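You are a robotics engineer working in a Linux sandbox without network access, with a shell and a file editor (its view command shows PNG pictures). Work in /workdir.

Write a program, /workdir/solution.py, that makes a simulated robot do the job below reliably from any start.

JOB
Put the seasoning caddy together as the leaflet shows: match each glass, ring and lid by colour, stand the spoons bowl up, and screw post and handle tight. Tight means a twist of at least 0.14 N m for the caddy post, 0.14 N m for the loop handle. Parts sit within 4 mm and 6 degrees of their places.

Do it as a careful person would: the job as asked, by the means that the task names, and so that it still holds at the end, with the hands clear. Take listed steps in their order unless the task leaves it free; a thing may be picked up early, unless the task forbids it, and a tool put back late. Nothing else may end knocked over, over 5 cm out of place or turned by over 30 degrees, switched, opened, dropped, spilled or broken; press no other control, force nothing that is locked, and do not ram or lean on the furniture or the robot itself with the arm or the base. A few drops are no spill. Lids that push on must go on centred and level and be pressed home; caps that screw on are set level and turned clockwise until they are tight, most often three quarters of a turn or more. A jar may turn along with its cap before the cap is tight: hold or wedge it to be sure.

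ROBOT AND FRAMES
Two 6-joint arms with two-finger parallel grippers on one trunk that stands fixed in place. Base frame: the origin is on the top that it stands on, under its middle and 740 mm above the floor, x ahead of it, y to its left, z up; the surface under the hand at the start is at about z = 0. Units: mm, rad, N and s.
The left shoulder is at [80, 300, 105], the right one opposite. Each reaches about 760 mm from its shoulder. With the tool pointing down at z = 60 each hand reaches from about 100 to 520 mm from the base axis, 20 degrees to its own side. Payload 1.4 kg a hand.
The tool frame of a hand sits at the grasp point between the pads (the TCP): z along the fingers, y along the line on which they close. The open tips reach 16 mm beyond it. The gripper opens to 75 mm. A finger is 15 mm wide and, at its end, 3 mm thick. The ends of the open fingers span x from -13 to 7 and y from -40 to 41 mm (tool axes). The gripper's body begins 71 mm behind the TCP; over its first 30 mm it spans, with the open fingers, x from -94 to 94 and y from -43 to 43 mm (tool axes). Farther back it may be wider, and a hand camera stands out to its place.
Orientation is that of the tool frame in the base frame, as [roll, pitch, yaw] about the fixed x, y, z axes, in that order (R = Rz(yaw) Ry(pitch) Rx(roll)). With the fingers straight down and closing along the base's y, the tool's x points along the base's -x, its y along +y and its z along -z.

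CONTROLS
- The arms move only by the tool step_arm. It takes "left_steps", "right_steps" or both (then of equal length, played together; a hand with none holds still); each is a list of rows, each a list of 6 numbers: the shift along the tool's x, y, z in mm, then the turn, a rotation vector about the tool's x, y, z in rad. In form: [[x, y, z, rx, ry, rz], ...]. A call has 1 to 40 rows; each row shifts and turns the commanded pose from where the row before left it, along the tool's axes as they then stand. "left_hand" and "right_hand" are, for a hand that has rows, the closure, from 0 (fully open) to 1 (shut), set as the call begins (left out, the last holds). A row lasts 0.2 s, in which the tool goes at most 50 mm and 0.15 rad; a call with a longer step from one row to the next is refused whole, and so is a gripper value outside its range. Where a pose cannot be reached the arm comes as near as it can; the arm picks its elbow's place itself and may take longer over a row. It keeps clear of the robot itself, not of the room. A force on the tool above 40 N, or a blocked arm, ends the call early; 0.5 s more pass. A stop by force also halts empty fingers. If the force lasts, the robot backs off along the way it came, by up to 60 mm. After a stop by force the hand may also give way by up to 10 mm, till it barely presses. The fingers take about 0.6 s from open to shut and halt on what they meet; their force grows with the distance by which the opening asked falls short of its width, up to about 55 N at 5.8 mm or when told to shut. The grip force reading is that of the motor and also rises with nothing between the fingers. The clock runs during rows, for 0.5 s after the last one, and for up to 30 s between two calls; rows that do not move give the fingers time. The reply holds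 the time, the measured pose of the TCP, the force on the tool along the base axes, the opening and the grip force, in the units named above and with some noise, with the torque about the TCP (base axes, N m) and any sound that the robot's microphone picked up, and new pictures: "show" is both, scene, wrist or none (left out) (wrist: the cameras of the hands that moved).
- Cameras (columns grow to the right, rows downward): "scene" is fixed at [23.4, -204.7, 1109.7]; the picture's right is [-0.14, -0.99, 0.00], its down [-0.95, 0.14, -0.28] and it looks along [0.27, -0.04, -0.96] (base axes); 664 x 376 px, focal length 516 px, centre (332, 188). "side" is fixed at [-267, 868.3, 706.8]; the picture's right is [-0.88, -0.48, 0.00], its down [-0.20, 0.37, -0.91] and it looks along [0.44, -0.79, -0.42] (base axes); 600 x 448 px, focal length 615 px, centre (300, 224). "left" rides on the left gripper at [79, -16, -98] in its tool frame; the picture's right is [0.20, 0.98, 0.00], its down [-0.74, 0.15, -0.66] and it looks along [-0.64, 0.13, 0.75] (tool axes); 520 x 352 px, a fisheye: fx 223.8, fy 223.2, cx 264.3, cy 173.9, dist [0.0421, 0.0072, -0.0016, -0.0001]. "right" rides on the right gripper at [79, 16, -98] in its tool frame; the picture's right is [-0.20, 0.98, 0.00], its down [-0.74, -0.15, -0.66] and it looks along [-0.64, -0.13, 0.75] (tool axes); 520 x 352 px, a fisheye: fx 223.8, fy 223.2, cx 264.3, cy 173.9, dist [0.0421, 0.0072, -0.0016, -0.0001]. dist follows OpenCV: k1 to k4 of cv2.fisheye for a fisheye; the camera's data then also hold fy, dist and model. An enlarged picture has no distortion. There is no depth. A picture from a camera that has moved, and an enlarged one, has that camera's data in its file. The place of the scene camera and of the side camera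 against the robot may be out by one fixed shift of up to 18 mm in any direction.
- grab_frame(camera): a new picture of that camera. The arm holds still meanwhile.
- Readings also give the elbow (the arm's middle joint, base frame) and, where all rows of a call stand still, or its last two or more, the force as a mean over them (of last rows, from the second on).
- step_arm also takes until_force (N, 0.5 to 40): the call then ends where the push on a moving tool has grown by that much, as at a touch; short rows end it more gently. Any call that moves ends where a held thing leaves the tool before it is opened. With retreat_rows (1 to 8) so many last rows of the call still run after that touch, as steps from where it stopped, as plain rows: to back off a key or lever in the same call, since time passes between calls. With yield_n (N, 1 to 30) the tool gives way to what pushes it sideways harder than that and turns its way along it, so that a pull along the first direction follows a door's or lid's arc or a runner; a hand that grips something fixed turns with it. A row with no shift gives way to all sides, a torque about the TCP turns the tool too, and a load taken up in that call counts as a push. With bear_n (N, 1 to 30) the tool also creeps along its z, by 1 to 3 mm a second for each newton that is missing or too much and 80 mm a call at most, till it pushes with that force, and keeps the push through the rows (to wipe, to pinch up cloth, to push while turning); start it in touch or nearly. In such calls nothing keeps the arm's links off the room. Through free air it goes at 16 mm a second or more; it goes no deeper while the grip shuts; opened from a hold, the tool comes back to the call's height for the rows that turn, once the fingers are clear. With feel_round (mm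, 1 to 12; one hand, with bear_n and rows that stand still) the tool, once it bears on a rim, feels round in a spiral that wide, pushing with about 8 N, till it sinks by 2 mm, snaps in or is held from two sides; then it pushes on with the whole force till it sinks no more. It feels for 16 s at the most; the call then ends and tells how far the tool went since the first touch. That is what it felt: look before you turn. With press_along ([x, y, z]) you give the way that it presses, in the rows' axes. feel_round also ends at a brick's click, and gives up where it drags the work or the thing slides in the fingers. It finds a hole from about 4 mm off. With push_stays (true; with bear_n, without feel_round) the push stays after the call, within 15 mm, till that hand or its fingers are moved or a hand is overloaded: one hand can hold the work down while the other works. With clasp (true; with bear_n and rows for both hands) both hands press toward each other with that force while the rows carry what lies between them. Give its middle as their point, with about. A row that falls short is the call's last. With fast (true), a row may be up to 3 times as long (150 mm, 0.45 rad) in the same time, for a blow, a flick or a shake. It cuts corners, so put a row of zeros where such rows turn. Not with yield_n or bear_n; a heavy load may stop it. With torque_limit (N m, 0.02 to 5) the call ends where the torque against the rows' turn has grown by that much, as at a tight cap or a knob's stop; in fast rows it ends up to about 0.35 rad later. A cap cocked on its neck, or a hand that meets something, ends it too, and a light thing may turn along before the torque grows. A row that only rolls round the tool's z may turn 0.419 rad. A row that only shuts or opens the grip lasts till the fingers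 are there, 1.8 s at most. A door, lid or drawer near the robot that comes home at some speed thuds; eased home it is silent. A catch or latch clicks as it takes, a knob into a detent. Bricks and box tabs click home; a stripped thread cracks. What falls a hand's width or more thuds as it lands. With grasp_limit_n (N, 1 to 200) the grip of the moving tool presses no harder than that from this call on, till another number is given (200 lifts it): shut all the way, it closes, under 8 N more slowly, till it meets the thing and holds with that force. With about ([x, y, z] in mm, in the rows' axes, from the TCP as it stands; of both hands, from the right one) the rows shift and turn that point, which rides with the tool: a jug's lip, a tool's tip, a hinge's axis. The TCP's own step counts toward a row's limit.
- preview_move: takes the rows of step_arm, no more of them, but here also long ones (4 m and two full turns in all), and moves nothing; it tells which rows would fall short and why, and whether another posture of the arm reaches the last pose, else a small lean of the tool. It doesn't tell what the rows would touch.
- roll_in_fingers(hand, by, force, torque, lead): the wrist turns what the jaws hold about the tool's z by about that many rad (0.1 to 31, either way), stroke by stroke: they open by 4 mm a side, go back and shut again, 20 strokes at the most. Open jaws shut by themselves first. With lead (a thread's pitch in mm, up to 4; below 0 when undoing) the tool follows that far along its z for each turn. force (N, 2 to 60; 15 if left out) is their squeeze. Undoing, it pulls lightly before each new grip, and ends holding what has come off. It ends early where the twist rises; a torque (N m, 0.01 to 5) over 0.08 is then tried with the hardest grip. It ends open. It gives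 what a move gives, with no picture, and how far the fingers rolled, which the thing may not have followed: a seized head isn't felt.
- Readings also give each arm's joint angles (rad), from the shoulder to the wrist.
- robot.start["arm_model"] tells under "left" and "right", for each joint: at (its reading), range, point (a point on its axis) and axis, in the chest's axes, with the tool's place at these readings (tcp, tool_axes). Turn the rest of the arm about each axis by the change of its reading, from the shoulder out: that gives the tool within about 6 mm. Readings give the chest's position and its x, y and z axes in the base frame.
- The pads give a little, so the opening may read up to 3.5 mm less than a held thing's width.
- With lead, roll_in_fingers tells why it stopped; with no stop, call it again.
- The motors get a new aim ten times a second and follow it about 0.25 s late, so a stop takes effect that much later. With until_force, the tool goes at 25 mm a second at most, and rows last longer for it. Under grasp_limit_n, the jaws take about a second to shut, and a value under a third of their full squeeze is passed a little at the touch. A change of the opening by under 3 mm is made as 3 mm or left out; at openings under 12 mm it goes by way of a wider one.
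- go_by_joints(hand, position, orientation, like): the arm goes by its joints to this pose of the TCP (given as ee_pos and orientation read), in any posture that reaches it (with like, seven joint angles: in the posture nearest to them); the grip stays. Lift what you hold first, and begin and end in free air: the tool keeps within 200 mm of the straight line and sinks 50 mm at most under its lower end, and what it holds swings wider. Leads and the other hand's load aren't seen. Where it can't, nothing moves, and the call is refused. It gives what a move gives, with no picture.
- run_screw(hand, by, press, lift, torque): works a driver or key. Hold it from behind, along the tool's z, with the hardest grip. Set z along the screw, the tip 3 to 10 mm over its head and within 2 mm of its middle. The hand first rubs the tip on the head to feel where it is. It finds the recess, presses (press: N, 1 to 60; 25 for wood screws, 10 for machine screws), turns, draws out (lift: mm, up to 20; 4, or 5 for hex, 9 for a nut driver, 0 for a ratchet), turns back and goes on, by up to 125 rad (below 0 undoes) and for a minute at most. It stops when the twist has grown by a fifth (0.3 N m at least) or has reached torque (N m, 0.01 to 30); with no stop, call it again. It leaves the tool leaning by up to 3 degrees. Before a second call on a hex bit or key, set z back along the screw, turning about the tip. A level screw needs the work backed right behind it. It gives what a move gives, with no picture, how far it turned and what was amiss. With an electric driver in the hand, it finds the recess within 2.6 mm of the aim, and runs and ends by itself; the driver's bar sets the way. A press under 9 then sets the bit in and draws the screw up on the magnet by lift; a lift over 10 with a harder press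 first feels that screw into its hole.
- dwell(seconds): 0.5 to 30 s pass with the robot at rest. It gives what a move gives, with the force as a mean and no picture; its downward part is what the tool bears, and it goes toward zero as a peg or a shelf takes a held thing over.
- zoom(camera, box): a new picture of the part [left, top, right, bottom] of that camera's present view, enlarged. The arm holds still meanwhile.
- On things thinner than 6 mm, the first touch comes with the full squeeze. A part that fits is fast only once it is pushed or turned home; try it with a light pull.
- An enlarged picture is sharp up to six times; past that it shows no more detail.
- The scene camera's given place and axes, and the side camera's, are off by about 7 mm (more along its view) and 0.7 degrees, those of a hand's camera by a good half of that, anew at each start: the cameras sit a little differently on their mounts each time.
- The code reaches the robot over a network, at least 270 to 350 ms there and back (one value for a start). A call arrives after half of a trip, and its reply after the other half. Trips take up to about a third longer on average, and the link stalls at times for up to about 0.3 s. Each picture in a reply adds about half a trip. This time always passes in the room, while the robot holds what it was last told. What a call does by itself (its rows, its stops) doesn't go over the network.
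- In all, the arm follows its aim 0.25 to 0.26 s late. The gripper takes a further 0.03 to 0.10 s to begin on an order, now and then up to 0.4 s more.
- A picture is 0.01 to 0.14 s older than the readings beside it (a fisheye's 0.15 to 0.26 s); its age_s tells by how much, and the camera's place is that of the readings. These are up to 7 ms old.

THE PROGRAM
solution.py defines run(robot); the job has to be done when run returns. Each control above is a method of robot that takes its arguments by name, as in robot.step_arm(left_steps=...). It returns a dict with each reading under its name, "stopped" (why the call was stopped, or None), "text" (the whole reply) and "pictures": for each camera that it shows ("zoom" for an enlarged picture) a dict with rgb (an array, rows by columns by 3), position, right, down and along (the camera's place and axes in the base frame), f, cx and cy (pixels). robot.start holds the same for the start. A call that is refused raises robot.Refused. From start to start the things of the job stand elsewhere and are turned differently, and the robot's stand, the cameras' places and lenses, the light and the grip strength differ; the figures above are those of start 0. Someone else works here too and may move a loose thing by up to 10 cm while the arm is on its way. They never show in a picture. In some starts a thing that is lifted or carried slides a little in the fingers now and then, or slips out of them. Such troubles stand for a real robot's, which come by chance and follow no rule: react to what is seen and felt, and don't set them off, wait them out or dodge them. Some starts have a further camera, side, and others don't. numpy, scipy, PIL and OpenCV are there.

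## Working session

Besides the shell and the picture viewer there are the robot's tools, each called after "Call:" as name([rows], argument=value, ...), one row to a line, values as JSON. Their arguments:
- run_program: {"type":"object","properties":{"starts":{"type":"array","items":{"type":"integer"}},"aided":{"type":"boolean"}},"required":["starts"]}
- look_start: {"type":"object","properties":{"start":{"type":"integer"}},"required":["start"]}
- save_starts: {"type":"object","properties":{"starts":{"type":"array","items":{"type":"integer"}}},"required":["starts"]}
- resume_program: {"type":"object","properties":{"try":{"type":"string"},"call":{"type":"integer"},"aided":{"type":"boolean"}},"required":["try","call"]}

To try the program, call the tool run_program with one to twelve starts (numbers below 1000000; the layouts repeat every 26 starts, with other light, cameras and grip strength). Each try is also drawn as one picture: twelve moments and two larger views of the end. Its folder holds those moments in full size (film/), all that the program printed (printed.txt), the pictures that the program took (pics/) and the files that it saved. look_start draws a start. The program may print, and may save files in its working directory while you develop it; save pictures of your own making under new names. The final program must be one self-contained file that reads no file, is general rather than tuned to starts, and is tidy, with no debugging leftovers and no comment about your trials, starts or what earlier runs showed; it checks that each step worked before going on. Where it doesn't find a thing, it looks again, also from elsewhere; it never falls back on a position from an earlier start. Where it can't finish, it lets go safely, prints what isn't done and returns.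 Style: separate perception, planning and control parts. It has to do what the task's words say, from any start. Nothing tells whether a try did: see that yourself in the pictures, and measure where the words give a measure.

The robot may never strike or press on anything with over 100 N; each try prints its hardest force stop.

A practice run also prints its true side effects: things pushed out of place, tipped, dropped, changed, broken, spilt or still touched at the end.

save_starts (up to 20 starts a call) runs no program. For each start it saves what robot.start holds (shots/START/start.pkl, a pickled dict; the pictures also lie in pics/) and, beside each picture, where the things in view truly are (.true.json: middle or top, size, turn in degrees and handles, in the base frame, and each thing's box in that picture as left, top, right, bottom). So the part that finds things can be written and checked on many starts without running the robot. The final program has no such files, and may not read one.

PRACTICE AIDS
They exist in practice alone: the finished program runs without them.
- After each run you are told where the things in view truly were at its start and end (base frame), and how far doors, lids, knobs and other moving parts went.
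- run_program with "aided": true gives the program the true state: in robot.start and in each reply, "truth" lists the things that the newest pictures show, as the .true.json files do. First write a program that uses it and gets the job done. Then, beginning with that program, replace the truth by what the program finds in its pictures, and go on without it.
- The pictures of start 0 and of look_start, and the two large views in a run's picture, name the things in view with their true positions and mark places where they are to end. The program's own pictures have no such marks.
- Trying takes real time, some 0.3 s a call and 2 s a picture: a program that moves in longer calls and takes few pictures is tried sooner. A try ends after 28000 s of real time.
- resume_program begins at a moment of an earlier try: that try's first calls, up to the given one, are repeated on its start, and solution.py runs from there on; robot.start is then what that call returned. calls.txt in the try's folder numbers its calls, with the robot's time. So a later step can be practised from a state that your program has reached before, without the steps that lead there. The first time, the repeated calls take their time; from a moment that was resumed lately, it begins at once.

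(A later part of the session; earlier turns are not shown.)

```bash
cd /workdir; cat src/60_control.py src/70_job.py
```

```text
# ======================================================================================
# Control
# ======================================================================================

def pose_distance(first, second):
    """Distance between poses in mm, with a turn counted by its arc at the arm's length."""
    step = step_between(first, second)
    return math.hypot(norm(step[:3]), 300 * norm(step[3:]))


class Arm:
    """Drives one arm. Poses given to it are true ones; command is the pose that the motors aim
    at, in terms of the readings."""

    FRICTION_BAND = np.array([0.22, 0.55, 0.5, 0.35, 0.3, 0.3]) * DEG
    STIFFNESS = np.array([100.0, 110.0, 110.0, 18.0, 14.0, 14.0])
    STILL = [0.0] * 6

    def __init__(self, robot, world, hand):
        self.robot, self.world, self.hand = robot, world, hand
        self.tool, self.reply = world.tools[hand], robot.start
        self.command, self.load, self.grip = self.tool.reading, None, None

    @property
    def pose(self):
        return self.tool.pose

    @property
    def opening(self):
        return self.reply[f"{self.hand}_opening"]

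    def _step(self, rows, **options):
        try:
            self.reply = self.robot.step_arm(**{f"{self.hand}_steps": rows}, **options)
        except self.robot.Refused as refusal:
            raise Trouble(f"a move of the {self.hand} arm was refused: {refusal}") from refusal
        self.tool.reading = read_pose(self.reply, self.hand)
        self.world.openings[self.hand] = self.opening
        return self.reply["stopped"] or ("out of reach" in self.reply["text"] and "out of reach")

    def _drive(self, commands, may_stop=False, **options):
        """Sends the rows that lead through these commands; tells whether a touch or twist that
        was asked for stopped them. Any other stop is trouble."""
        longest = np.array([48.0, 0.145]) * (3 if options.get("fast") else 1)
        path = [self.command]
        for command in commands:
            start = path[-1]
            step = step_between(start, self.tool.kinematics.reachable(command, 0.5 * DEG))
            count = max(1, math.ceil((norm(step.reshape(2, 3)) / longest).max()))
            path += [start @ twist(step * (k + 1) / count) for k in range(count)]
        for first in range(0, len(path) - 1, 40):
            pairs = list(zip(path[first:first + 40], path[first + 1:]))
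            stopped = self._step([step_between(*pair).round(5).tolist() for pair in pairs], **options)
            self.command = pairs[-1][1]
            if stopped:
                passed = [blend(*pair, share) for pair in pairs for share in np.linspace(0, 1, 6)]
                if "now the measured" in self.reply["text"]:
                    passed = [self.tool.reading]
                self.command = min(passed, key=lambda pose: pose_distance(pose, self.tool.reading))
                if not (may_stop and "asked" in stopped):
                    raise Trouble(f"the {self.hand} arm was stopped: {stopped}")
                return True
        return False

    def _closure(self, opening):
        return {} if opening is None else {f"{self.hand}_hand": float(np.clip(1 - opening / 75, 0, 1))}

    def _command_for(self, pose):
        """The command under which the arm, sagging under its load, rests at a pose."""
        kinematics = self.tool.kinematics
        joints = kinematics.joints(self.tool.reading_for(pose))
        load = kinematics.weight_torques(joints, self.tool.payload) - kinematics.weight_torques(joints, 0)
        return kinematics.tool(joints - load / self.STIFFNESS)

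    def _timed(self, poses, speed, steady=False):
        """Commands, one for each row, along a path; unless steady, it starts and ends gently."""
        path = [self.command] + [self._command_for(pose) for pose in poses]
        lengths = [pose_distance(*pair) + 1e-6 for pair in zip(path, path[1:])]
        along = np.r_[0, np.cumsum(lengths)]
        count = math.ceil(along[-1] / (0.2 * speed) + 0.5)
        clock = np.arange(1, count + 1) / count
        progress = clock if steady else clock - 0.4 * np.sin(2 * math.pi * clock) / (2 * math.pi)
        places = np.interp(progress * along[-1], along, np.arange(len(path)))
        index = np.minimum(places.astype(int), len(lengths) - 1)
        return [blend(path[k], path[k + 1], place - k) for k, place in zip(index, places)]

    def _tremor(self, command, rows):
        """Commands that shake the joints less and less, which takes out their friction."""
        kinematics = self.tool.kinematics
        swings = 2.4 * (1 - np.arange(rows + 1) / rows) * (-1)**np.arange(rows + 1)
        return list(kinematics.tool(kinematics.joints(command) + np.outer(swings, self.FRICTION_BAND)))

    def follow(self, poses, speed=150.0, opening=None, steady=False, **options):
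        """Moves along true poses at about this speed (mm/s)."""
        return self._drive(self._timed(poses, speed, steady), **self._closure(opening), **options)

    def settle(self, poses, tolerance, speed=60.0, tries=2, rows=8, **options):
        """Moves along the poses and comes to rest exactly at the last one."""
        tip = GRIP_POINT if self.load is None else self.load.local[:3, 3]
        for attempt in range(tries):
            approach = [] if attempt else self._timed(poses, speed)
            self._drive(approach + self._tremor(self._command_for(poses[-1]), rows), **options)
            error = apply(self.pose, tip) - apply(poses[-1], tip)
            self.command = shift(*error * (0.8 if norm(error) > 2 else 0.6)) @ self.command
            if norm(error[:2]) < tolerance and abs(error[2]) < 2.5:
                break

    def lower(self, pose):
        """Goes down to a pose, ready to stop at a touch, and makes up for the arm's trailing."""
        self.follow([shift(z=-1.5) @ pose], 25.0, until_force=12)
        trailing = self.pose[2, 3] - pose[2, 3]
        if trailing > 2.5:
            self._drive([shift(z=-min(trailing, 6)) @ self.command])

    def press(self, pose, force):
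        """Goes down toward a pose and beyond it until it meets this force."""
        return self.follow([pose, shift(z=-10 - 3 * force) @ pose], 25.0, until_force=force, may_stop=True)

    def wiggle(self, pose, radius):
        """Pushes toward a pose while circling round it, to find a hole or to free a jam."""
        share = np.linspace(0, 1, 19)
        angle, out = 6 * math.pi * share, radius * np.minimum(1, 2.5 * np.minimum(share + 0.1, 1 - share))
        self._drive([self._command_for(place @ pose)
                     for place in shift(out * np.cos(angle), out * np.sin(angle))])

    def relax(self):
        """Stops pushing on whatever the tool is touching."""
        if pose_distance(self.command, self.tool.reading) > 4:
            self._drive([blend(self.command, self.tool.reading, 0.8)])

    def open(self, opening):
        self._step([self.STILL], **self._closure(opening))

    def close(self, force):
        """Shuts the fingers with this force and gives the width between them."""
        self._step([self.STILL], grasp_limit_n=force, **self._closure(0))
        return self.opening


# ======================================================================================
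# The job
# ======================================================================================

HARDEST_GRIP, TIGHT_TWIST, MOST_TURNS, ATTEMPTS = 60.0, 0.22, 7, 7


@dataclass
class Step:
    """One part to fit: where it goes, how hard it is gripped, and how, standing or lying."""
    part: Thing
    seat: Seat
    squeeze: float
    standing: tuple
    lying: tuple = None
    tried: list = field(default_factory=list)

    @property
    def grips(self):
        return self.lying if self.lying and is_lying(self.part.pose) else self.standing


def leaflet_steps(world):
    """The steps in the leaflet's order."""
    foot, frame, colours = world.foot, world.frame, ("yellow", "white", "green", "red")
    steps = [Step(frame, Seat(foot, (0, 0, FOOT_TOP), STUD_TOP - FOOT_TOP, (foot,),
                              attitude=turn("z", yaw_of(frame.pose))), 45, (Grip(43.5, 27),)),
             Step(world.post, Seat(foot, (0, 0, FOOT_TOP + HUB_TOP), 12, (frame, foot), threaded=True),
                  45, (Grip(32, 22),))]
    steps += [Step(world.glasses[colour], Seat(frame, (*RINGS[colour], 0), RING_TOP, (frame, foot), 1.2),
                   35, (Grip(58, 54),)) for colour in colours]
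    steps += [Step(world.lids[colour], Seat(world.glasses[colour], (0, 0, GLASS_TOP - PLUG_DEPTH), PLUG_DEPTH,
                                            (frame, world.glasses[colour]), push=10),
                   30, (Grip(22, 19),)) for colour in colours]
    steps += [Step(world.handle, Seat(world.post, (0, 0, POST_SHOULDER), 12, (frame, world.post), threaded=True),
                   45, (Grip(43, 58, math.pi / 2), Grip(43, 9, 0.0, 1.0)), (Grip(47, 58, math.pi / 2),))]
    tubes = sorted(TUBES, key=lambda tube: -(frame.pose[:2, :2] @ tube) @ (
        foot.pose[:2, 3] - KINEMATICS["right" if world.rack.pose[1, 3] < 0 else "left"].base[:2]))
    steps += [Step(spoon, Seat(frame, (*tube, TUBE_FLOOR), TUBE_TOP - TUBE_FLOOR, (frame,), drop=18),
                   25, (Grip(62, 8.7, 0.0),), (Grip(52, 8.7, math.pi / 2),))
              for spoon, tube in zip(world.spoons, tubes)]
    return steps


class Job:
    def __init__(self, robot):
        self.world = World(robot)
        self.planner = Planner(self.world)
        self.arms = {hand: Arm(robot, self.world, hand) for hand in HANDS}
        self.parked, self.steps = set(), []

    # ---- getting about and finding things ---------------------------------------------

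    def clear_view(self):
        """Lifts both hands from where they start and swings them out of the scene camera's view."""
        for hand, arm in self.arms.items():
            raised = self.planner.within_limits(hand, shift(z=30) @ arm.pose)
            high = shift(*raised[:2, 3], 230) @ attitude(heading_of(raised), 25 * DEG)
            arm.follow([raised, *self.planner.route(hand, self.planner.within_limits(hand, high),
                                                    self.planner.parking(hand))])
            self.world.calibrate_camera(hand)
            self.parked.add(hand)

    def park(self, arm):
        if arm.hand not in self.parked:
            arm.follow(self.planner.route(arm.hand, arm.pose, self.planner.parking(arm.hand)), 180)
            self.parked.add(arm.hand)

    def travel(self, arm, pose, opening=None):
        for other in self.arms.values():
            if other is not arm:
                self.park(other)
        self.parked.discard(arm.hand)
        arm.follow(self.planner.route(arm.hand, arm.pose, pose, arm.load),
                   180 if arm.load is None else 100, opening)

    def look_around(self, wanted):
        """Goes on searching, with the hands' cameras too, while any of these things is missing."""
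        for arm in self.arms.values():
            for viewpoint in self.planner.viewpoints(arm.hand):
                if all(thing.sure for thing in wanted):
                    return
                self.travel(arm, viewpoint, 75.0)
                self.world.seek(arm.hand, self.world.wide_view(arm.hand))
                self.world.seek("scene", self.world.scene_view())

    @staticmethod
    def doubt(thing):
        thing.sure = False
        raise Trouble(f"the {thing.name} is not seen where it should be")

    # ---- taking a part ----------------------------------------------------------------

    def gripping(self, part, pick, lift=0.0):
        """Tool pose for taking a part as it is now estimated, raised by a lift."""
        headings = pick.grip.headings(part.pose)
        heading = pick.heading + (0 if headings is None else wrap(headings[0] - pick.heading, math.pi))
        pose = shift(z=lift) @ grip_pose(pick.grip.place(part.pose), heading, pick.tilt)
        return self.planner.within_limits(pick.hand, pose)

    @staticmethod
    def overhang(part, place):
        """How far a part stands up over a place."""
        return apply(part.pose, part.shape.points)[:, 2].max() - place[2]

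    def sight(self, arm, part):
        """Looks at a part and at what it stands on."""
        if not self.world.look(arm.hand, *part.chain()[1:2], part)[-1]:
            self.doubt(part)

    def overlook(self, part, pick):
        """Looks at a part from a little way off."""
        arm, opening = self.arms[pick.hand], pick.grip.pick_opening
        over = self.gripping(part, pick, self.overhang(part, pick.grip.place(part.pose)))
        self.travel(arm, self.planner.lookout(arm.hand, over, opening, 80), opening)
        self.sight(arm, part)

    def approach(self, part, pick):
        """Brings the open fingers down round a part, looking twice on the way."""
        self.overlook(part, pick)
        arm, top = self.arms[pick.hand], self.overhang(part, pick.grip.place(part.pose))
        arm.settle(self.planner.route(arm.hand, arm.pose, self.gripping(part, pick, top + 12)), 2.0, 100)
        self.sight(arm, part)
        if norm(arm.pose[:2, 3] - self.gripping(part, pick)[:2, 3]) > 4:
            arm.follow([self.gripping(part, pick, top + 8)], 40)
        if pick.grip.place(part.pose)[2] > LOWEST_GRIP + 3:
            arm.lower(self.gripping(part, pick))
        else:
            arm.press(self.gripping(part, pick), 4)
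            arm.relax()
        print("grip error", step_between(self.gripping(part, pick), arm.pose))

    def shut(self, arm, part, grip, squeeze):
        width = arm.close(squeeze)
        print("width", width, arm.reply[f"{arm.hand}_finger_force"])
        if not -4.5 < width - grip.width < 3:
            part.sure = False
            raise Trouble(f"the fingers shut to {width:.0f} mm on the {part.name}")

    def take(self, step, pick):
        part, arm = step.part, self.arms[pick.hand]
        print("pick", part.name, pick.hand, pick.grip, round(pick.heading / DEG), round(pick.tilt / DEG), round(pick.cost, 1))
        step.tried.append(pick)
        self.approach(part, pick)
        self.shut(arm, part, pick.grip, step.squeeze)
        lift = max(45.0, step.seat.depth + 10 if part.parent is step.seat.base else 0.0)
        self.world.gripped(arm.hand, part, aligns=pick.grip.direction is not None)
        arm.load, arm.grip = part, pick.grip
        arm.follow([self.planner.within_limits(arm.hand, shift(z=lift) @ arm.pose)], 50)
        self.world.look(arm.hand, part)
        return arm

    # ---- setting a part down ----------------------------------------------------------

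    @staticmethod
    def holding(arm, seat, spin, height):
        """Tool pose that holds the load this far over its seat."""
        return seat.pose(spin, height) @ inverse(arm.load.local)

    def inspect(self, arm, seat, part):
        """Measures how far a part is from its seat. A held part may be hidden."""
        *landmarks, seen = self.world.look(arm.hand, *seat.landmarks, part)
        if landmarks and not any(landmarks):
            self.doubt(seat.base.chain()[-1])
        if not seen and not part.held:
            self.doubt(part)
        offset = part.pose[:3, 3] - seat.position
        print("offset", offset, "slant %.1f" % (slant_of(part.pose) / DEG), "force", arm.reply[f"{arm.hand}_contact_force"])
        return offset

    def line_up(self, arm, seat, spin):
        self.travel(arm, self.planner.hover(arm.hand, arm.load, seat, spin))
        self.inspect(arm, seat, arm.load)
        for _ in range(4):
            if self.planner.reach(arm.hand, self.holding(arm, seat, spin, seat.depth + 5)) < 0:
                raise Trouble(f"the {arm.load.name} cannot be held upright over its place")
            arm.settle([self.holding(arm, seat, spin, seat.depth + 5)], seat.tolerance)
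            offset = self.inspect(arm, seat, arm.load)
            if norm(offset[:2]) < 1.3 * seat.tolerance and slant_of(
                    inverse(seat.pose(spin)) @ arm.load.pose) < 2.5 * DEG:
                return

    def insert(self, arm, seat, spin):
        """Brings the load down into its seat, feeling round for the way in where it stops short."""
        home = seat.drop + 5.0 * seat.threaded
        for more, radius in ((0, 0), (2, 2.0), (5, 4.0)):
            if radius:
                arm.wiggle(self.holding(arm, seat, spin, height - 9), radius)
            if seat.drop:
                arm.follow([self.holding(arm, seat, spin, home - 3)], 25, until_force=5 + more, may_stop=True)
            else:
                arm.press(self.holding(arm, seat, spin, home), seat.push + more)
            height = self.inspect(arm, seat, arm.load)[2]
            print("pressed to %.1f" % height)
            if height < home + (6 if seat.drop else 2.5) or seat.base is None:
                return
        raise Trouble(f"the {arm.load.name} stops {height - home:.0f} mm short of its place")

    def withdraw(self, arm, part):
        """Lifts the open fingers clear of a part."""
        lifts = np.linspace(5, self.overhang(part, apply(arm.pose, GRIP_POINT)) + 25, 5)
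        arm.follow(self.planner.within_limits(arm.hand, shift(z=lifts) @ arm.pose), 60)

    def release(self, arm, seat):
        part = arm.load
        arm.relax()
        arm.open(arm.grip.release_opening)
        arm.load = None
        self.world.let_go(arm.hand, part, seat)
        self.withdraw(arm, part)
        self.inspect(arm, seat, part)

    def set_down(self, arm, seats):
        """Puts the load on the first of these seats to which the hand can bring it."""
        for seat in itertools.islice(seats, 16):
            spin = self.planner.spin(arm.hand, arm.load, arm.grip, seat)
            if spin is not None:
                self.line_up(arm, seat, spin)
                self.insert(arm, seat, spin)
                return self.release(arm, seat)
        raise Trouble(f"there is no place for the {arm.load.name}")

    def bring(self, step):
        """Brings a part to its seat or, if no hand can, to a better place on the table."""
        part, seat = step.part, step.seat
        arm = next((arm for arm in self.arms.values() if arm.load is part), None)
        if arm is None:
            pick = self.planner.pick(part, part.pose, step.grips, seat, step.tried)
            if pick is None:
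                pick, seat = self.planner.detour(part, step.grips, seat, step.tried)
            if not part.sure:
                step.tried.append(pick)
                return self.overlook(part, pick)
            arm = self.take(step, pick)
        self.set_down(arm, itertools.chain([seat], self.planner.table_seats(part)))

    # ---- screwing ---------------------------------------------------------------------

    @staticmethod
    def regrip(step, swing):
        """The grip and heading that leave the most room for turning."""
        def heading(grip):
            suited = grip.headings(step.part.pose)
            return swing.first + (0 if suited is None else 0.1 - (swing.first + 0.1 - suited[0]) % math.pi)

        grip = max(step.standing, key=heading)
        return grip, heading(grip)

    @staticmethod
    def round_about(part, grip, start, end, depth=0.0):
        """Tool poses about a part's axis from one (heading, tilt) to another."""
        headings, tilts = np.linspace(start, end, 2 + int(norm(np.subtract(end, start)) / (5 * DEG))).T
        return grip_pose(grip.place(part.pose) - [0, 0, depth], headings, tilts)

    def stroke(self, step, swing, stance, speed):
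        """Goes back round a part with open fingers, grips it and turns it clockwise. Gives the
        angle turned, the stance at the end, and whether the twist stopped it."""
        part, arm, (grip, heading) = step.part, self.arms[swing.entry.hand], self.regrip(step, swing)
        arm.settle(self.round_about(part, grip, stance, (heading, swing.tilt)), 3.0, 400,
                   tries=1, rows=4, fast=True)
        self.shut(arm, part, grip, HARDEST_GRIP)
        before = heading_of(arm.pose)
        path = self.round_about(part, grip, (heading, swing.tilt), (swing.last, swing.tilt), depth=5)
        stopped = arm.follow(path, speed, torque_limit=TIGHT_TWIST, may_stop=True, steady=True)
        turned = 1 - wrap(heading_of(arm.pose) - before + 1)
        print("stroke turned %.0f" % (turned / DEG), stopped, "torque", arm.reply[f"{arm.hand}_wrist_torque"], "force", arm.reply[f"{arm.hand}_contact_force"])
        arm.open(swing.entry.grip.pick_opening)
        self.world.screwed(part, turned)
        return turned, (heading - turned, swing.tilt), stopped

    def screw(self, step):
        """Turns a seated part until the twist has twice stopped the hand, with the part right down."""
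        part, swing = step.part, self.planner.swing(step.part, step.standing, set(HANDS) - self.parked)
        print("swing", swing.entry.hand, np.array([swing.tilt, swing.first, swing.last, swing.entry.heading, swing.entry.tilt]) / DEG)
        arm, grip = self.arms[swing.entry.hand], swing.entry.grip
        entry, stance = (swing.entry.heading, swing.entry.tilt), (swing.entry.heading, swing.tilt)
        self.approach(part, swing.entry)
        arm.follow(self.round_about(part, grip, entry, stance))
        snug, tight, total = False, False, 0.0
        while not tight and total < MOST_TURNS * 2 * math.pi:
            turned, stance, stopped = self.stroke(step, swing, stance, 100 if snug else 210)
            down = self.inspect(arm, step.seat, part)[2] < 1.5
            snug, tight = stopped and down, stopped and down and snug and turned < 30 * DEG
            total += max(turned, 1.0)
        back = (swing.entry.heading, swing.tilt)
        arm.follow([*self.round_about(part, grip, stance, back), *self.round_about(part, grip, back, entry)], 200)
        self.withdraw(arm, part)
        if not tight:
            raise Trouble(f"the {part.name} does not get tight")

    # ---- the whole job ----------------------------------------------------------------

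    def back_off(self, arm, seat):
        """Takes the hand up from whatever it was doing; it keeps a load that it still has."""
        if arm.load is not None and arm.opening < 2.5:
            self.world.lose(arm.hand, arm.load, seat)
            arm.load = None
        arm.relax()
        if arm.load is None:
            arm.open(min(75.0, arm.opening + 16))
        rise = self.planner.rise(arm.hand, arm.pose, arm.load)
        arm.follow(rise, 60)

    def recover(self, step):
        """After trouble: gets the hands clear and finds out anew where things are."""
        for arm in [arm for arm in self.arms.values() if arm.hand not in self.parked]:
            self.back_off(arm, step.seat)
            if arm.load is None:
                self.park(arm)
            elif self.world.missing():
                self.travel(arm, self.planner.aside(arm.hand, arm.pose, arm.load))
            else:
                return
        self.world.survey()
        if len(step.tried) > 2 and not step.part.held:
            self.look_around([step.part])

    def perform(self, step):
        troubled = False
        for _ in range(ATTEMPTS):
            try:
                if troubled:
                    self.recover(step)
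                troubled = False
                if not step.seat.holds(step.part):
                    self.bring(step)
                if step.seat.holds(step.part):
                    if step.seat.threaded:
                        checkpoint("screw")
                    return self.screw(step) if step.seat.threaded else None
            except Trouble as trouble:
                print(f"Trouble: {trouble}.")
                troubled = True
        raise Trouble(f"the {step.part.name} could not be fitted")

    def begin(self):
        self.clear_view()
        self.world.survey()
        needed = [thing for thing in self.world.things if thing is not self.world.leaflet]
        self.look_around(needed)
        for thing in needed:
            if not thing.found:
                raise Trouble(f"the {thing.name} is not found")
        self.steps = leaflet_steps(self.world)
```

```bash
cd /workdir; cat build.py devhooks.py exp/full.py lg.sh sub.py; cat tmp/mock.py
```

```text
"""python3 build.py final | dev [exp file] [checkpoint file]"""
import sys,glob,base64,zlib
s=''.join(open(f).read() for f in sorted(glob.glob('/workdir/src/*.py')))
if sys.argv[1]=='dev':
    s+=open('/workdir/devhooks.py').read()
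    ck=[a for a in sys.argv[2:] if a.endswith('.pkl')]
    s+='RESUME=%r\n'%(base64.b64encode(zlib.compress(open(ck[0],'rb').read())).decode() if ck else None)
    s+=open(([a for a in sys.argv[2:] if a.endswith('.py')]+['/workdir/exp/full.py'])[0]).read()
open('/workdir/solution.py','w').write(s);compile(s,'solution.py','exec');print(len(s.splitlines()),'lines')


# ---------------- dev hooks (not part of the final program) ----------------
import pickle, time, os, sys, traceback
np.set_printoptions(precision=2, suppress=True, linewidth=200)
class DevRobot:
    def __init__(s, robot): s.r=robot; s.start=robot.start; s.Refused=robot.Refused; s.n=0; s.truth={}; s.last=robot.start; s.clock=0
    def __getattr__(s, name):
        f=getattr(s.r,name)
        def call(**kw):
            t0=time.time();cpu=t0-DEV.get('t1',t0);s.n+=1; r=f(**kw); s.last=r; c0=s.clock; s.clock=r.get('clock',s.clock);DEV['t1']=time.time()
            for h in HANDS:
                if h+'_steps' in kw or kw.get('hand')==h:
                    a=DEV['job'].arms[h];rd=read_pose(r,h)
                    info=f"{h} rows {len(kw.get(h+'_steps',[]))} { {k:v for k,v in kw.items() if 'steps' not in k} } pos {rd[:3,3]} lag {rd[:3,3]-a.command[:3,3]} F {r[h+'_contact_force']} M {r[h+'_wrist_torque']} open {r[h+'_opening']}";break
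            else: info=kw.get('camera','')
            with open('trace.txt','a') as g: g.write(f"{s.n} {name} clock {s.clock} dt {s.clock-c0:.1f} real {DEV['t1']-t0:.1f} cpu {cpu:.1f} {info}\n")
            for line in r.get('text','').split('\n'):
                if not line.startswith(('left_','right_','clock','chest','truth')) and 'joints allow' not in line and name not in ('zoom','grab_frame'): print(f'   [{s.n}] TEXT',line[:300])
            for k in r:
                if 'sound' in k or 'heard' in k or 'micro' in k: print(f'   [{s.n}] SOUND',k,r[k])
            s.note(r)
            return r
        return call
    def note(s,r):
        if 'truth' in r and r.get('pictures'): s.truth=r['truth']
DEV={}
def dev_overlay(view,items,others):
    im=view.rgb.copy()
    for shape,pose in items:
        e=visible_edges(view.lens,shape,pose,[o for o in others if o[0] is not shape],5)
        if not len(e.points): continue
        o,w=match_edges(view,e,1.3)
        for p,ww,oo in zip(e.pixels,w,o): cv2.circle(im,tuple(int(v) for v in p*16-8),11,(255,0,255) if ww>.06 and abs(oo)<1.3 else (0,0,0),-1,cv2.LINE_AA,4)
    return im
def dev_truth(thing):
    alias={'red glass':'chilli','white glass':'sugar','yellow glass':'fish','green glass':'vinegar'}
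    n=alias.get(thing.name,thing.name.split()[0] if 'spoon ' in thing.name and 'rack' not in thing.name else thing.name)
    ts=[t for t in DEV['robot'].truth if n in t['name']]
    if not ts: return ''
    half={'foot':40,'ring frame':26,'post':32,'loop handle':39}.get(thing.name,38 if 'glass' in thing.name else 14.5 if 'lid' in thing.name else 57.5)
    c=apply(thing.pose,[0,0,half]);t=min(ts,key=lambda t:norm(c-t['centre']))
    return f"T{np.array(t['centre']).astype(int)} y{t['yaw']:.0f} t{t['tilt']:.0f} err{(c-t['centre']).round(1)}"
_fit_shape=fit_shape
def fit_shape(view,shape,expected,cov,scene):
    f=_fit_shape(view,shape,expected,cov,scene);DEV.setdefault('fits',[]).append((f,expected,cov,scene,shape));return f
_ca=colour_agreement
def colour_agreement(*a):
    v=_ca(*a);DEV.setdefault('cas',[]).append(v);return v
_print=print
def print(*a):
    with open('log.txt','a') as f: _print(*a,file=f)
def dev_wrap(name):
    orig=getattr(World,name)
    def wrapped(self,cam,view,thing,*a):
        DEV['fits']=[];DEV['cas']=[];before=thing.pose;t0=time.time();ok=orig(self,cam,view,thing,*a);n=DEV['robot'].n
        if DEV['fits']:
            f,exp,cov,scene,shape=max(DEV['fits'],key=lambda x:x[0].quality);d=step_between(exp,f.pose)
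            print(f"   [{n}] {name} {cam} {thing.name}: {'ok' if ok else 'NO'} q",' '.join('%.2f'%x[0].quality for x in DEV['fits']),*(['c',np.array(DEV['cas'])] if DEV['cas'] else []),'d',(thing.pose[:3,:3]@d[:3]).round(1),(d[3:]/DEG).round(1),'m%.0f'%(d@np.linalg.solve(cov,d)),'slant %.1f'%(slant_of(thing.pose)/DEG),dev_truth(thing))
            if DEV.get('view') is not view: DEV['view']=view;DEV['im']=view.rgb.copy()
            v=View.__new__(View);v.__dict__=dict(view.__dict__,rgb=DEV['im']);DEV['im']=dev_overlay(v,[(shape,f.pose)],scene)
            cv2.imwrite(f'v{n:04d}.jpg',DEV['im'][::-1,::-1,::-1] if cam in HANDS else DEV['im'][...,::-1],[1,88])
            DEV.setdefault('cases',[]).append(dict(n=n,name=thing.name,cam=cam,ok=ok,lens=vars(view.lens),table=view.table,exp=exp,cov=cov,pose=f.pose,q=f.quality,opening=self.openings.get(cam),mount=self.cameras[cam].local,
                camera=self.cameras[cam].pose,reading=self.tools[cam].reading if cam in HANDS else None,poses={t.name:t.pose for t in self.things if t.found},truth=DEV['robot'].truth))
        else: print(f"   [{n}] {name} {cam} {thing.name}: no candidates")
        return ok
    setattr(World,name,wrapped)
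dev_wrap('measure');dev_wrap('search')
class DevPickler(pickle.Pickler):
    def persistent_id(s,o):
        if isinstance(o,DevRobot): return ('robot',)
        if isinstance(o,type) and o.__name__ in globals() and globals()[o.__name__] is o: return ('class',o.__name__)
        if isinstance(o,Shape): return ('shape',[t.name for t in DEV['job'].world.things if t.shape is o][0])
        if isinstance(o,dict) and 'pictures' in o: return ('reply',{k:v for k,v in o.items() if k!='pictures'})
class DevUnpickler(pickle.Unpickler):
    def persistent_load(s,p):
        if p[0]=='robot': return DEV['robot']
        if p[0]=='class': return globals()[p[1]]
        if p[0]=='reply': return p[1]
        if 'fresh' not in DEV: DEV['fresh']=World(type('R',(),{'start':DEV['start0']})())
        return [t.shape for t in DEV['fresh'].things if t.name==p[1]][0]
def checkpoint(label):
    r=DEV['robot'];print(f'== checkpoint {label} at call {r.n}, clock {r.clock}, real {time.time()-DEV["t0"]:.0f}')
    with open(f'ck_{r.n:04d}.pkl','wb') as f:
        pickle.dump((r.n,DEV['start0']),f);DevPickler(f).dump(DEV['job'])
def dev_begin(robot):
    DEV.clear();DEV['robot']=r=DevRobot(robot);DEV['t0']=time.time();DEV['start0']=robot.start
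    if RESUME:
        import io,base64,zlib
        f=io.BytesIO(zlib.decompress(base64.b64decode(RESUME)));r.n,DEV['start0']=pickle.load(f);DEV['job']=DevUnpickler(f).load()
    else: DEV['job']=Job(r)
    return DEV['job']
def dev_end():
    pickle.dump(DEV.get('cases',[]),open('cases.pkl','wb'));print('real time %.0f'%(time.time()-DEV['t0']))
FIRST,LAST=0,99
def run(robot):
    job=dev_begin(robot)
    try:
        if not RESUME: job.begin()
        for k,step in enumerate(job.steps):
            if FIRST<=k<=LAST and not getattr(step,'done',False):
                checkpoint(f'{k} {step.part.name}');job.perform(step);step.done=True
        checkpoint('end')
    except Exception: print(traceback.format_exc())
    finally: dev_end()
#!/bin/bash
# lg.sh [run dir pattern]: compact log
d=$(ls -d runs/*${1}* | tail -1); echo $d
grep -v "search scene .*: ok" $d/log.txt | sed -E 's/ +/ /g; s/\[ /[/g; s/ \]/]/g; s/measure //; s/ok q/q/'
def sub(f,a,b):
    s=open(f).read();assert s.count(a)==1,(f,a,s.count(a));open(f,'w').write(s.replace(a,b))
"""Kinematic mock: python3 tmp/mock.py first last [seed]; tests planning feasibility."""
import os;os.environ['OMP_NUM_THREADS']=os.environ['OPENBLAS_NUM_THREADS']='1'
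exec(open('dev.py').read())
import traceback
LAY=pickle.load(open('tmp/layouts.pkl','rb'));_print=print;LOG=[]
def print(*a): LOG.append(' '.join(str(x) for x in a))
def checkpoint(l): pass
class Mock:
    class Refused(Exception): pass
    def __init__(s,start):
        s.start=start;s.pose={h:read_pose(start,h) for h in HANDS};s.open={h:75. for h in HANDS};s.clock=0;s.job=None;s.worst=99;s.note=''
    def step_arm(s,**kw):
        h='left' if 'left_steps' in kw else 'right';stopped=None;text='';job=s.job;arm=job.arms[h];poses=[]
        if h+'_hand' in kw: s.open[h]=75*(1-kw[h+'_hand'])
        for r in kw[h+'_steps']:
            s.pose[h]=s.pose[h]@twist(r);s.clock+=max(.2,norm(np.array(r[:3]))/25*('until_force' in kw));poses.append(s.pose[h])
            k=KINEMATICS[h];q=k.joints(s.pose[h])
            if np.minimum(q-k.LOW,k.HIGH-q).min()<-.003 or pose_distance(k.tool(q),s.pose[h])>1: text='out of reach'
        if 'torque_limit' in kw and s.step.part.pose[2,3]-s.step.seat.position[2]<.3:
            s.pose[h]=poses[0];poses=poses[:1];stopped='twist asked';text='now the measured'
        if s.open[h]>0 or arm.load is not None:
            k=KINEMATICS[h];true=k.tool(k.joints(np.array(poses))+arm.tool.errors[:6])
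            g=job.planner.clearance(h,true,s.open[h],job.planner.obstacles(s.step.part if s.step else None)).min()
            if g<s.worst: s.worst=g
        s.clock+=.9
        out={'stopped':stopped,'text':text}
        for x in HANDS: out.update({x+'_ee_pos':s.pose[x][:3,3],x+'_orientation':Rotation.from_matrix(s.pose[x][:3,:3]).as_euler('xyz'),x+'_opening':s.open[x],x+'_contact_force':[0,0,0],x+'_wrist_torque':[0,0,0],x+'_finger_force':0})
        return out
def fill(w,lay,rng,jit):
    T=lay['things'];get=lambda n:[t for t in T if n in t['name']]
    P=lambda t,yaw=0:shift(*t['centre'][:2])@turn('z',yaw)
    put=lambda th,p,par=None:w.put(th,par,p,spread(.1),ON_TABLE)
    put(w.foot,shift(*rng.normal(size=2)*jit*.3)@P(get('foot')[0]));f=get('ring frame')[0];put(w.frame,P(f,(f['yaw']+rng.normal()*jit*.3)*DEG));put(w.leaflet,lay['leaflet'])
    for c,n in dict(red='chilli',white='sugar',yellow='fish',green='vinegar').items():
        put(w.glasses[c],P(get(n)[0]));put(w.lids[c],P(get(c+' lid')[0]))
    a,b=(np.array(get(n)[0]['centre'][:2]) for n in ('post','handle'));put(w.stand,shift(*(a+b)/2)@turn('z',math.atan2(*(b-a)[::-1])))
    S=sorted(get('spoon'),key=lambda t:t['centre'][0]);a,b=(np.array(S[k]['centre'][:2]) for k in (0,3));put(w.rack,shift(*(a+b)/2)@turn('z',math.atan2(*(b-a)[::-1])))
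    w.seek('scene',None)
def nudge(job,thing,rng,far=100):
    w=job.world
    for _ in range(50):
        d=rng.uniform(30,far);a=rng.uniform(0,6.3);p=shift(d*math.cos(a),d*math.sin(a))@thing.pose
        if p[0,3]>60 and gaps(apply(p,thing.shape.points)[None],0.,job.planner.obstacles(*[t for t in w.things if thing in t.chain()])+ROBOT_PARTS)[0]>12:
            thing.local=p;return
def trial(s,seed,mode=''):
    rng=np.random.default_rng(seed*100+s);r=Mock(pickle.load(open(f'shots/{s}/start.pkl','rb')));job=r.job=Job(r);w=job.world;r.step=None
    def look(h,*t):
        r.clock+=.6
        for x in t: x.sure=True
        return [True]*len(t)
    w.look=look;w.calibrate_camera=lambda h:True
    for t in w.tools.values(): t.errors[:6]=rng.normal(size=6)*Tool.OFFSET_SPREAD*.8*(seed>0)
    done=[]
    def survey():
        if not done: fill(w,LAY[s],rng,20*(seed>0));done.append(1)
    w.survey=survey
    def shut(arm,part,grip,sq): arm.close(sq);r.open[arm.hand]=grip.width-1;arm._step([arm.STILL])
    job.shut=shut
    for a in job.arms.values():
        a.press=lambda pose,f,a=a:a.follow([pose],25.,until_force=f)
        a.STIFFNESS=1e9
    job.begin();line=[];ok=True
    for step in job.steps:
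        r.step=step;r.worst=99;n=len(LOG);t0=time.time();p=step.part
        if 'n' in mode and p.parent is None and rng.random()<.5: nudge(job,p,rng)
        if 'f' in mode and p.lying:
            old=p.pose
            for _ in range(200):
                c=old[:2,3]+rng.uniform(0,.8)*(w.foot.pose[:2,3]-old[:2,3])+rng.normal(size=2)*30
                q=shift(*c)@turn('z',rng.uniform(0,6.3))@p.lying_pose()
                if gaps(apply(q,p.shape.points)[None],0.,job.planner.obstacles(p)+ROBOT_PARTS)[0]>10: w.put(p,None,q,spread(.1),ON_TABLE);break
        try: job.perform(step)
        except Exception as e: LOG.append(traceback.format_exc() if not isinstance(e,Trouble) else 'FAIL '+str(e));ok=False
        pk=' '.join(f'{t.hand[0]}{t.tilt/DEG:.0f}' for t in step.tried);sw=[l[6:] for l in LOG[n:] if l.startswith('swing')]
        tr=sorted(set(l for l in LOG[n:] if l.startswith(('Trouble','Traceback'))))
        line.append(f"{''.join(x[0] for x in p.name.split())}:{pk} g{r.worst:.0f}"+(' '+sw[0].replace('  ',' ') if sw and 'v' in mode else '')+(f' {tr} at {p.pose[:3,3]}' if tr else ''))
        if not ok:
            for a in job.arms.values():
                if a.load: a.load=None;a.tool.payload=0
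            w.put(p,step.seat.base,shift(*step.seat.place),spread(.1),IN_HOLE)
            for h in HANDS: r.pose[h]=job.arms[h].command=w.tools[h].reading=w.tools[h].reading_for(job.planner.parking(h));job.parked.add(h)
    _print(s,seed,'OK' if ok else 'FAIL','t%.0f'%r.clock,' | '.join(line),flush=True)
    return job
if __name__=='__main__':
    for seed in eval(sys.argv[2]):
        for s in eval(sys.argv[1]): trial(s,seed,sys.argv[3] if len(sys.argv)>3 else '')
```

```bash
cd /workdir; grep -h "TEXT" runs/019_start*/log.txt | sed -E 's/\[[0-9]+\]//; s/[-0-9.]+/N/g' | sort | uniq -c | sort -rn | cut -c1-330 | head -20; grep -h -m2 "out of reach" runs/019_start*/log.txt | cut -c1-330 | head; grep -n "go_by_joints" -r exp/*.py | head -5; (python3 tmp/mock.py "range(13)" "[1]" > tmp/mock1.txt 2>&1 &)
```

```text
     38     TEXT stopped in row N (right hand): the force on the tool changed by as much as was asked; the commanded pose now lies on the row's line, as far along as the tool got
     10     TEXT stopped in row N (right hand): the torque grew by the amount asked; the commanded pose is now the measured one
     10     TEXT stopped in row N (left hand): the force on the tool changed by as much as was asked; the commanded pose now lies on the row's line, as far along as the tool got
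      3     TEXT left hand out of reach, approached as far as the arm can: row N (row N: joint N at its end (N is at the shoulder); short by N mm and N rad)
      1     TEXT stopped in row N (right hand): the held thing left the tool; the commanded pose is now the measured one
      1     TEXT right hand out of reach, approached as far as the arm can: row N (row N: joint N at its end (N is at the shoulder); short by N mm and N rad)
      1     TEXT left hand out of reach, approached as far as the arm can: row N (row N: the arm can't take that pose from this posture; short by N mm and N rad)
   [216] TEXT right hand out of reach, approached as far as the arm can: row 1 (row 1: joint 4 at its end (1 is at the shoulder); short by 7.0 mm and 0.035 rad)
Trouble: the right arm was stopped: out of reach.
   [55] TEXT left hand out of reach, approached as far as the arm can: row 6 (row 6: the arm can't take that pose from this posture; short by 6.0 mm and 0.0 rad)
Trouble: the left arm was stopped: out of reach.
```

```bash
cd /workdir; for d in runs/019_start*; do echo $d; grep -h "out of reach, app\|held thing left" $d/log.txt | cut -c1-220; done; grep -n -B6 -A3 "^216 " runs/019_start0/trace.txt | cut -c1-260; sed -n 48,58p runs/019_start1/trace.txt | cut -c1-260
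```

```text
runs/019_start0
   [15] TEXT stopped in row 1 (right hand): the held thing left the tool; the commanded pose is now the measured one
   [216] TEXT right hand out of reach, approached as far as the arm can: row 1 (row 1: joint 4 at its end (1 is at the shoulder); short by 7.0 mm and 0.035 rad)
   [334] TEXT left hand out of reach, approached as far as the arm can: row 2 (row 2: joint 4 at its end (1 is at the shoulder); short by 5.0 mm and 0.0 rad)
   [335] TEXT left hand out of reach, approached as far as the arm can: row 1 (row 1: joint 4 at its end (1 is at the shoulder); short by 23.0 mm and 0.035 rad)
runs/019_start1
runs/019_start4
runs/019_start8
   [55] TEXT left hand out of reach, approached as far as the arm can: row 6 (row 6: the arm can't take that pose from this posture; short by 6.0 mm and 0.0 rad)
   [334] TEXT left hand out of reach, approached as far as the arm can: row 2 (row 2: joint 4 at its end (1 is at the shoulder); short by 8.0 mm and 0.017 rad)
210-210 step_arm clock 506.5 dt 1.3 real 1.9 cpu 0.0 left rows 1 {'left_hand': 0.16000000000000003} pos [ 272.7 -124.5   89.9] lag [-2.12  3.47  1.7 ] F [-1.1, 1.1, -0.2] M [-0.02, -0.01, 0.0] open 63.4
211-211 step_arm clock 508.3 dt 1.8 real 1.7 cpu 0.0 left rows 5 {} pos [ 270.6 -120.9  133.7] lag [-4.22  7.07 45.5 ] F [0.0, 1.6, 0.6] M [-0.02, 0.0, -0.03] open 63.4
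212-212 zoom clock 508.3 dt 0.0 real 2.1 cpu 0.0 left
213-213 step_arm clock 518.9 dt 10.6 real 10.9 cpu 1.2 left rows 40 {} pos [ 55.9 588.3 261.5] lag [-216.48  712.21  131.93] F [0.0, 1.0, 0.3] M [0.0, -0.01, -0.03] open 63.4
214-214 step_arm clock 524.0 dt 5.1 real 6.2 cpu 0.1 right rows 21 {'right_hand': 0.0} pos [ 448.9 -291.7  184.5] lag [384.84 311.46 -47.94] F [-2.5, 0.2, -1.4] M [-0.01, 0.01, -0.03] open 75.0
215-215 zoom clock 524.0 dt 0.0 real 1.8 cpu 0.0 right
216:216 step_arm clock 525.8 dt 1.8 real 1.6 cpu 0.2 right rows 15 {} pos [ 448.9 -291.6  184.5] lag [-0.59  7.3   0.  ] F [-1.4, -0.5, -0.9] M [0.0, -0.02, 0.03] open 75.0
217-217 step_arm clock 526.8 dt 1.0 real 1.2 cpu 0.0 right rows 1 {'right_hand': 0.0} pos [ 449.  -291.5  184.5] lag [-0.09  0.47 -0.15] F [-1.4, 0.4, -1.5] M [0.0, -0.03, -0.01] open 75.0
218-218 step_arm clock 529.6 dt 2.8 real 3.3 cpu 0.0 right rows 9 {} pos [ 506.4 -288.5  219.2] lag [57.31  3.47 34.55] F [2.0, -0.7, 0.4] M [-0.01, 0.05, 0.03] open 75.0
219-219 step_arm clock 535.1 dt 5.5 real 7.5 cpu 0.1 right rows 23 {} pos [  68.2 -606.   231.4] lag [-436.44 -316.05    9.84] F [0.6, -1.1, 0.6] M [0.0, 0.0, -0.02] open 75.0
48 step_arm clock 119.6 dt 3.2 real 5.1 cpu 0.6 left rows 9 {'until_force': 5.0} pos [ 260.1 -132.2  117.9] lag [  1.5    0.92 -15.81] F [1.8, -1.8, 2.8] M [0.19, 0.27, 0.06] open 20.7
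49 zoom clock 119.6 dt 0.0 real 2.1 cpu 0.0 left
50 step_arm clock 122.0 dt 2.4 real 3.0 cpu 0.6 left rows 1 {'left_hand': 0.5866666666666667} pos [ 260.1 -132.8  116.9] lag [ 1.32  0.31 -0.93] F [1.3, -0.7, 0.4] M [0.04, -0.01, 0.0] open 30.6
51 step_arm clock 124.1 dt 2.1 real 2.1 cpu 0.0 left rows 6 {} pos [ 260.8 -131.8  176.5] lag [ 2.02  1.31 58.67] F [-1.3, 3.5, -1.1] M [-0.04, -0.02, -0.01] open 30.6
52 zoom clock 124.1 dt 0.0 real 2.0 cpu 0.0 left
53 step_arm clock 134.2 dt 10.1 real 9.5 cpu 1.1 left rows 38 {} pos [ 67.4 593.8 222.8] lag [-192.49  726.15   49.16] F [0.6, 0.6, 0.5] M [0.03, 0.0, 0.07] open 30.6
54 step_arm clock 140.1 dt 5.9 real 5.3 cpu 0.1 right rows 25 {'right_hand': 0.41333333333333333} pos [ 239.4 -170.   230.1] lag [182.29 406.08   5.55] F [0.0, -0.6, 0.5] M [-0.01, 0.0, 0.03] open 43.6
55 zoom clock 140.1 dt 0.0 real 1.5 cpu 0.0 right
56 step_arm clock 144.7 dt 4.6 real 3.2 cpu 0.4 right rows 14 {} pos [ 256.6 -158.2  151.7] lag [ 17.21  15.46 -81.22] F [-0.3, -0.7, -1.2] M [-0.03, -0.01, -0.01] open 43.6
57 step_arm clock 147.4 dt 2.7 real 2.3 cpu 0.0 right rows 9 {} pos [ 258.9 -160.5  153.5] lag [ 2.27 -1.91  1.31] F [0.3, 1.0, -0.6] M [0.01, 0.06, -0.03] open 43.6
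58 zoom clock 147.4 dt 0.0 real 1.6 cpu 0.0 right
```

```bash
cd /workdir; sed -n 49,60p runs/019_start8/trace.txt | cut -c1-250; grep -n -B12 -A6 "^   \[55\] TEXT" runs/019_start8/log.txt | cut -c1-200 | grep -v measure; sed -n 13,19p runs/019_start0/trace.txt | cut -c1-250
```

```text
49 step_arm clock 124.7 dt 2.7 real 4.1 cpu 0.0 left rows 9 {} pos [ 365.9 -116.   122.9] lag [-0.33  2.15 -5.78] F [-2.1, 3.2, -2.5] M [-0.03, -0.01, 0.04] open 20.7
50 zoom clock 124.7 dt 0.0 real 2.1 cpu 0.0 left
51 step_arm clock 127.8 dt 3.1 real 3.6 cpu 0.6 left rows 8 {'until_force': 5.0} pos [ 367.2 -117.   111.6] lag [  0.78   0.16 -14.91] F [0.1, -0.7, 0.0] M [0.1, -0.04, 0.0] open 20.7
52 zoom clock 127.8 dt 0.0 real 1.8 cpu 0.0 left
53 step_arm clock 129.9 dt 2.1 real 2.9 cpu 0.6 left rows 1 {} pos [ 367.3 -117.   111.5] lag [0.47 1.77 0.33] F [-3.7, 1.4, -3.6] M [-0.15, -0.15, -0.02] open 20.7
54 step_arm clock 131.2 dt 1.3 real 1.9 cpu 0.0 left rows 1 {'left_hand': 0.5866666666666667} pos [ 367.6 -116.3  113.6] lag [0.32 1.36 2.14] F [-1.3, 1.2, -1.0] M [-0.01, -0.02, 0.05] open 30.7
55 step_arm clock 133.3 dt 2.1 real 1.9 cpu 0.0 left rows 6 {} pos [ 366.1 -114.   169.1] lag [-1.18  3.66 57.64] F [-1.1, 0.8, -0.8] M [-0.01, -0.01, -0.03] open 30.7
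56 step_arm clock 134.6 dt 1.3 real 1.7 cpu 0.0 left rows 1 {'left_hand': 0.3773333333333333} pos [ 365.8 -113.   170.3] lag [-0.55  1.63  1.24] F [0.2, -0.3, 0.1] M [-0.02, -0.04, -0.01] open 46.8
57 step_arm clock 136.0 dt 1.4 real 1.6 cpu 0.0 left rows 3 {} pos [ 357.5 -101.4  189.9] lag [-8.85 13.23 20.84] F [0.1, 0.4, 0.4] M [-0.03, -0.06, 0.02] open 46.8
58 step_arm clock 144.2 dt 8.2 real 6.9 cpu 0.1 left rows 36 {} pos [ 61.8 597.9 233.8] lag [-296.12  700.39   44.7 ] F [0.3, 0.0, -0.3] M [0.01, -0.01, 0.01] open 46.8
59 grab_frame clock 144.2 dt 0.0 real 1.5 cpu 0.0 scene
60 zoom clock 144.2 dt 0.0 real 1.0 cpu 0.0 scene
56-offset [-1.98 -1.47 22.16] slant 0.2 force [0.1, 0.1, -0.1]
60-offset [-0.23  1.14 15.56] slant 0.6 force [-2.1, 3.2, -2.5]
61-   [51] TEXT stopped in row 5 (left hand): the force on the tool changed by as much as was asked; the commanded pose now lies on the row's line, as far along as the tool got
65-offset [ 0.29 -0.45  4.21] slant 0.3 force [0.1, -0.7, 0.0]
66-pressed to 4.2
67:   [55] TEXT left hand out of reach, approached as far as the arm can: row 6 (row 6: the arm can't take that pose from this posture; short by 6.0 mm and 0.0 rad)
68-Trouble: the left arm was stopped: out of reach.
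13 zoom clock 34.6 dt 0.0 real 1.6 cpu 0.0 right
14 step_arm clock 37.2 dt 2.6 real 1.8 cpu 0.3 right rows 5 {'until_force': 12} pos [403.5  66.7  56.4] lag [  0.75  -0.68 -24.1 ] F [1.8, 1.7, -0.8] M [0.0, 0.0, -0.02] open 49.0
15 step_arm clock 39.1 dt 1.9 real 2.1 cpu 0.0 right rows 1 {'grasp_limit_n': 45, 'right_hand': 1.0} pos [406.   70.1  63.7] lag [0.5  3.01 3.96] F [-0.3, -0.9, 0.3] M [0.06, 0.02, 0.0] open 24.4
16 step_arm clock 41.2 dt 2.1 real 2.7 cpu 0.0 right rows 6 {} pos [404.9  68.2 111.7] lag [-0.6   1.11 51.96] F [-0.6, -1.3, -2.6] M [0.01, -0.02, -0.03] open 24.4
17 zoom clock 41.2 dt 0.0 real 2.1 cpu 0.0 right
18 step_arm clock 46.1 dt 4.9 real 6.3 cpu 0.4 right rows 16 {} pos [ 316.7 -180.4  167. ] lag [ -88.81 -249.98   55.9 ] F [1.0, 0.4, -0.2] M [-0.01, -0.02, -0.02] open 24.4
19 zoom clock 46.1 dt 0.0 real 1.9 cpu 0.0 right
```

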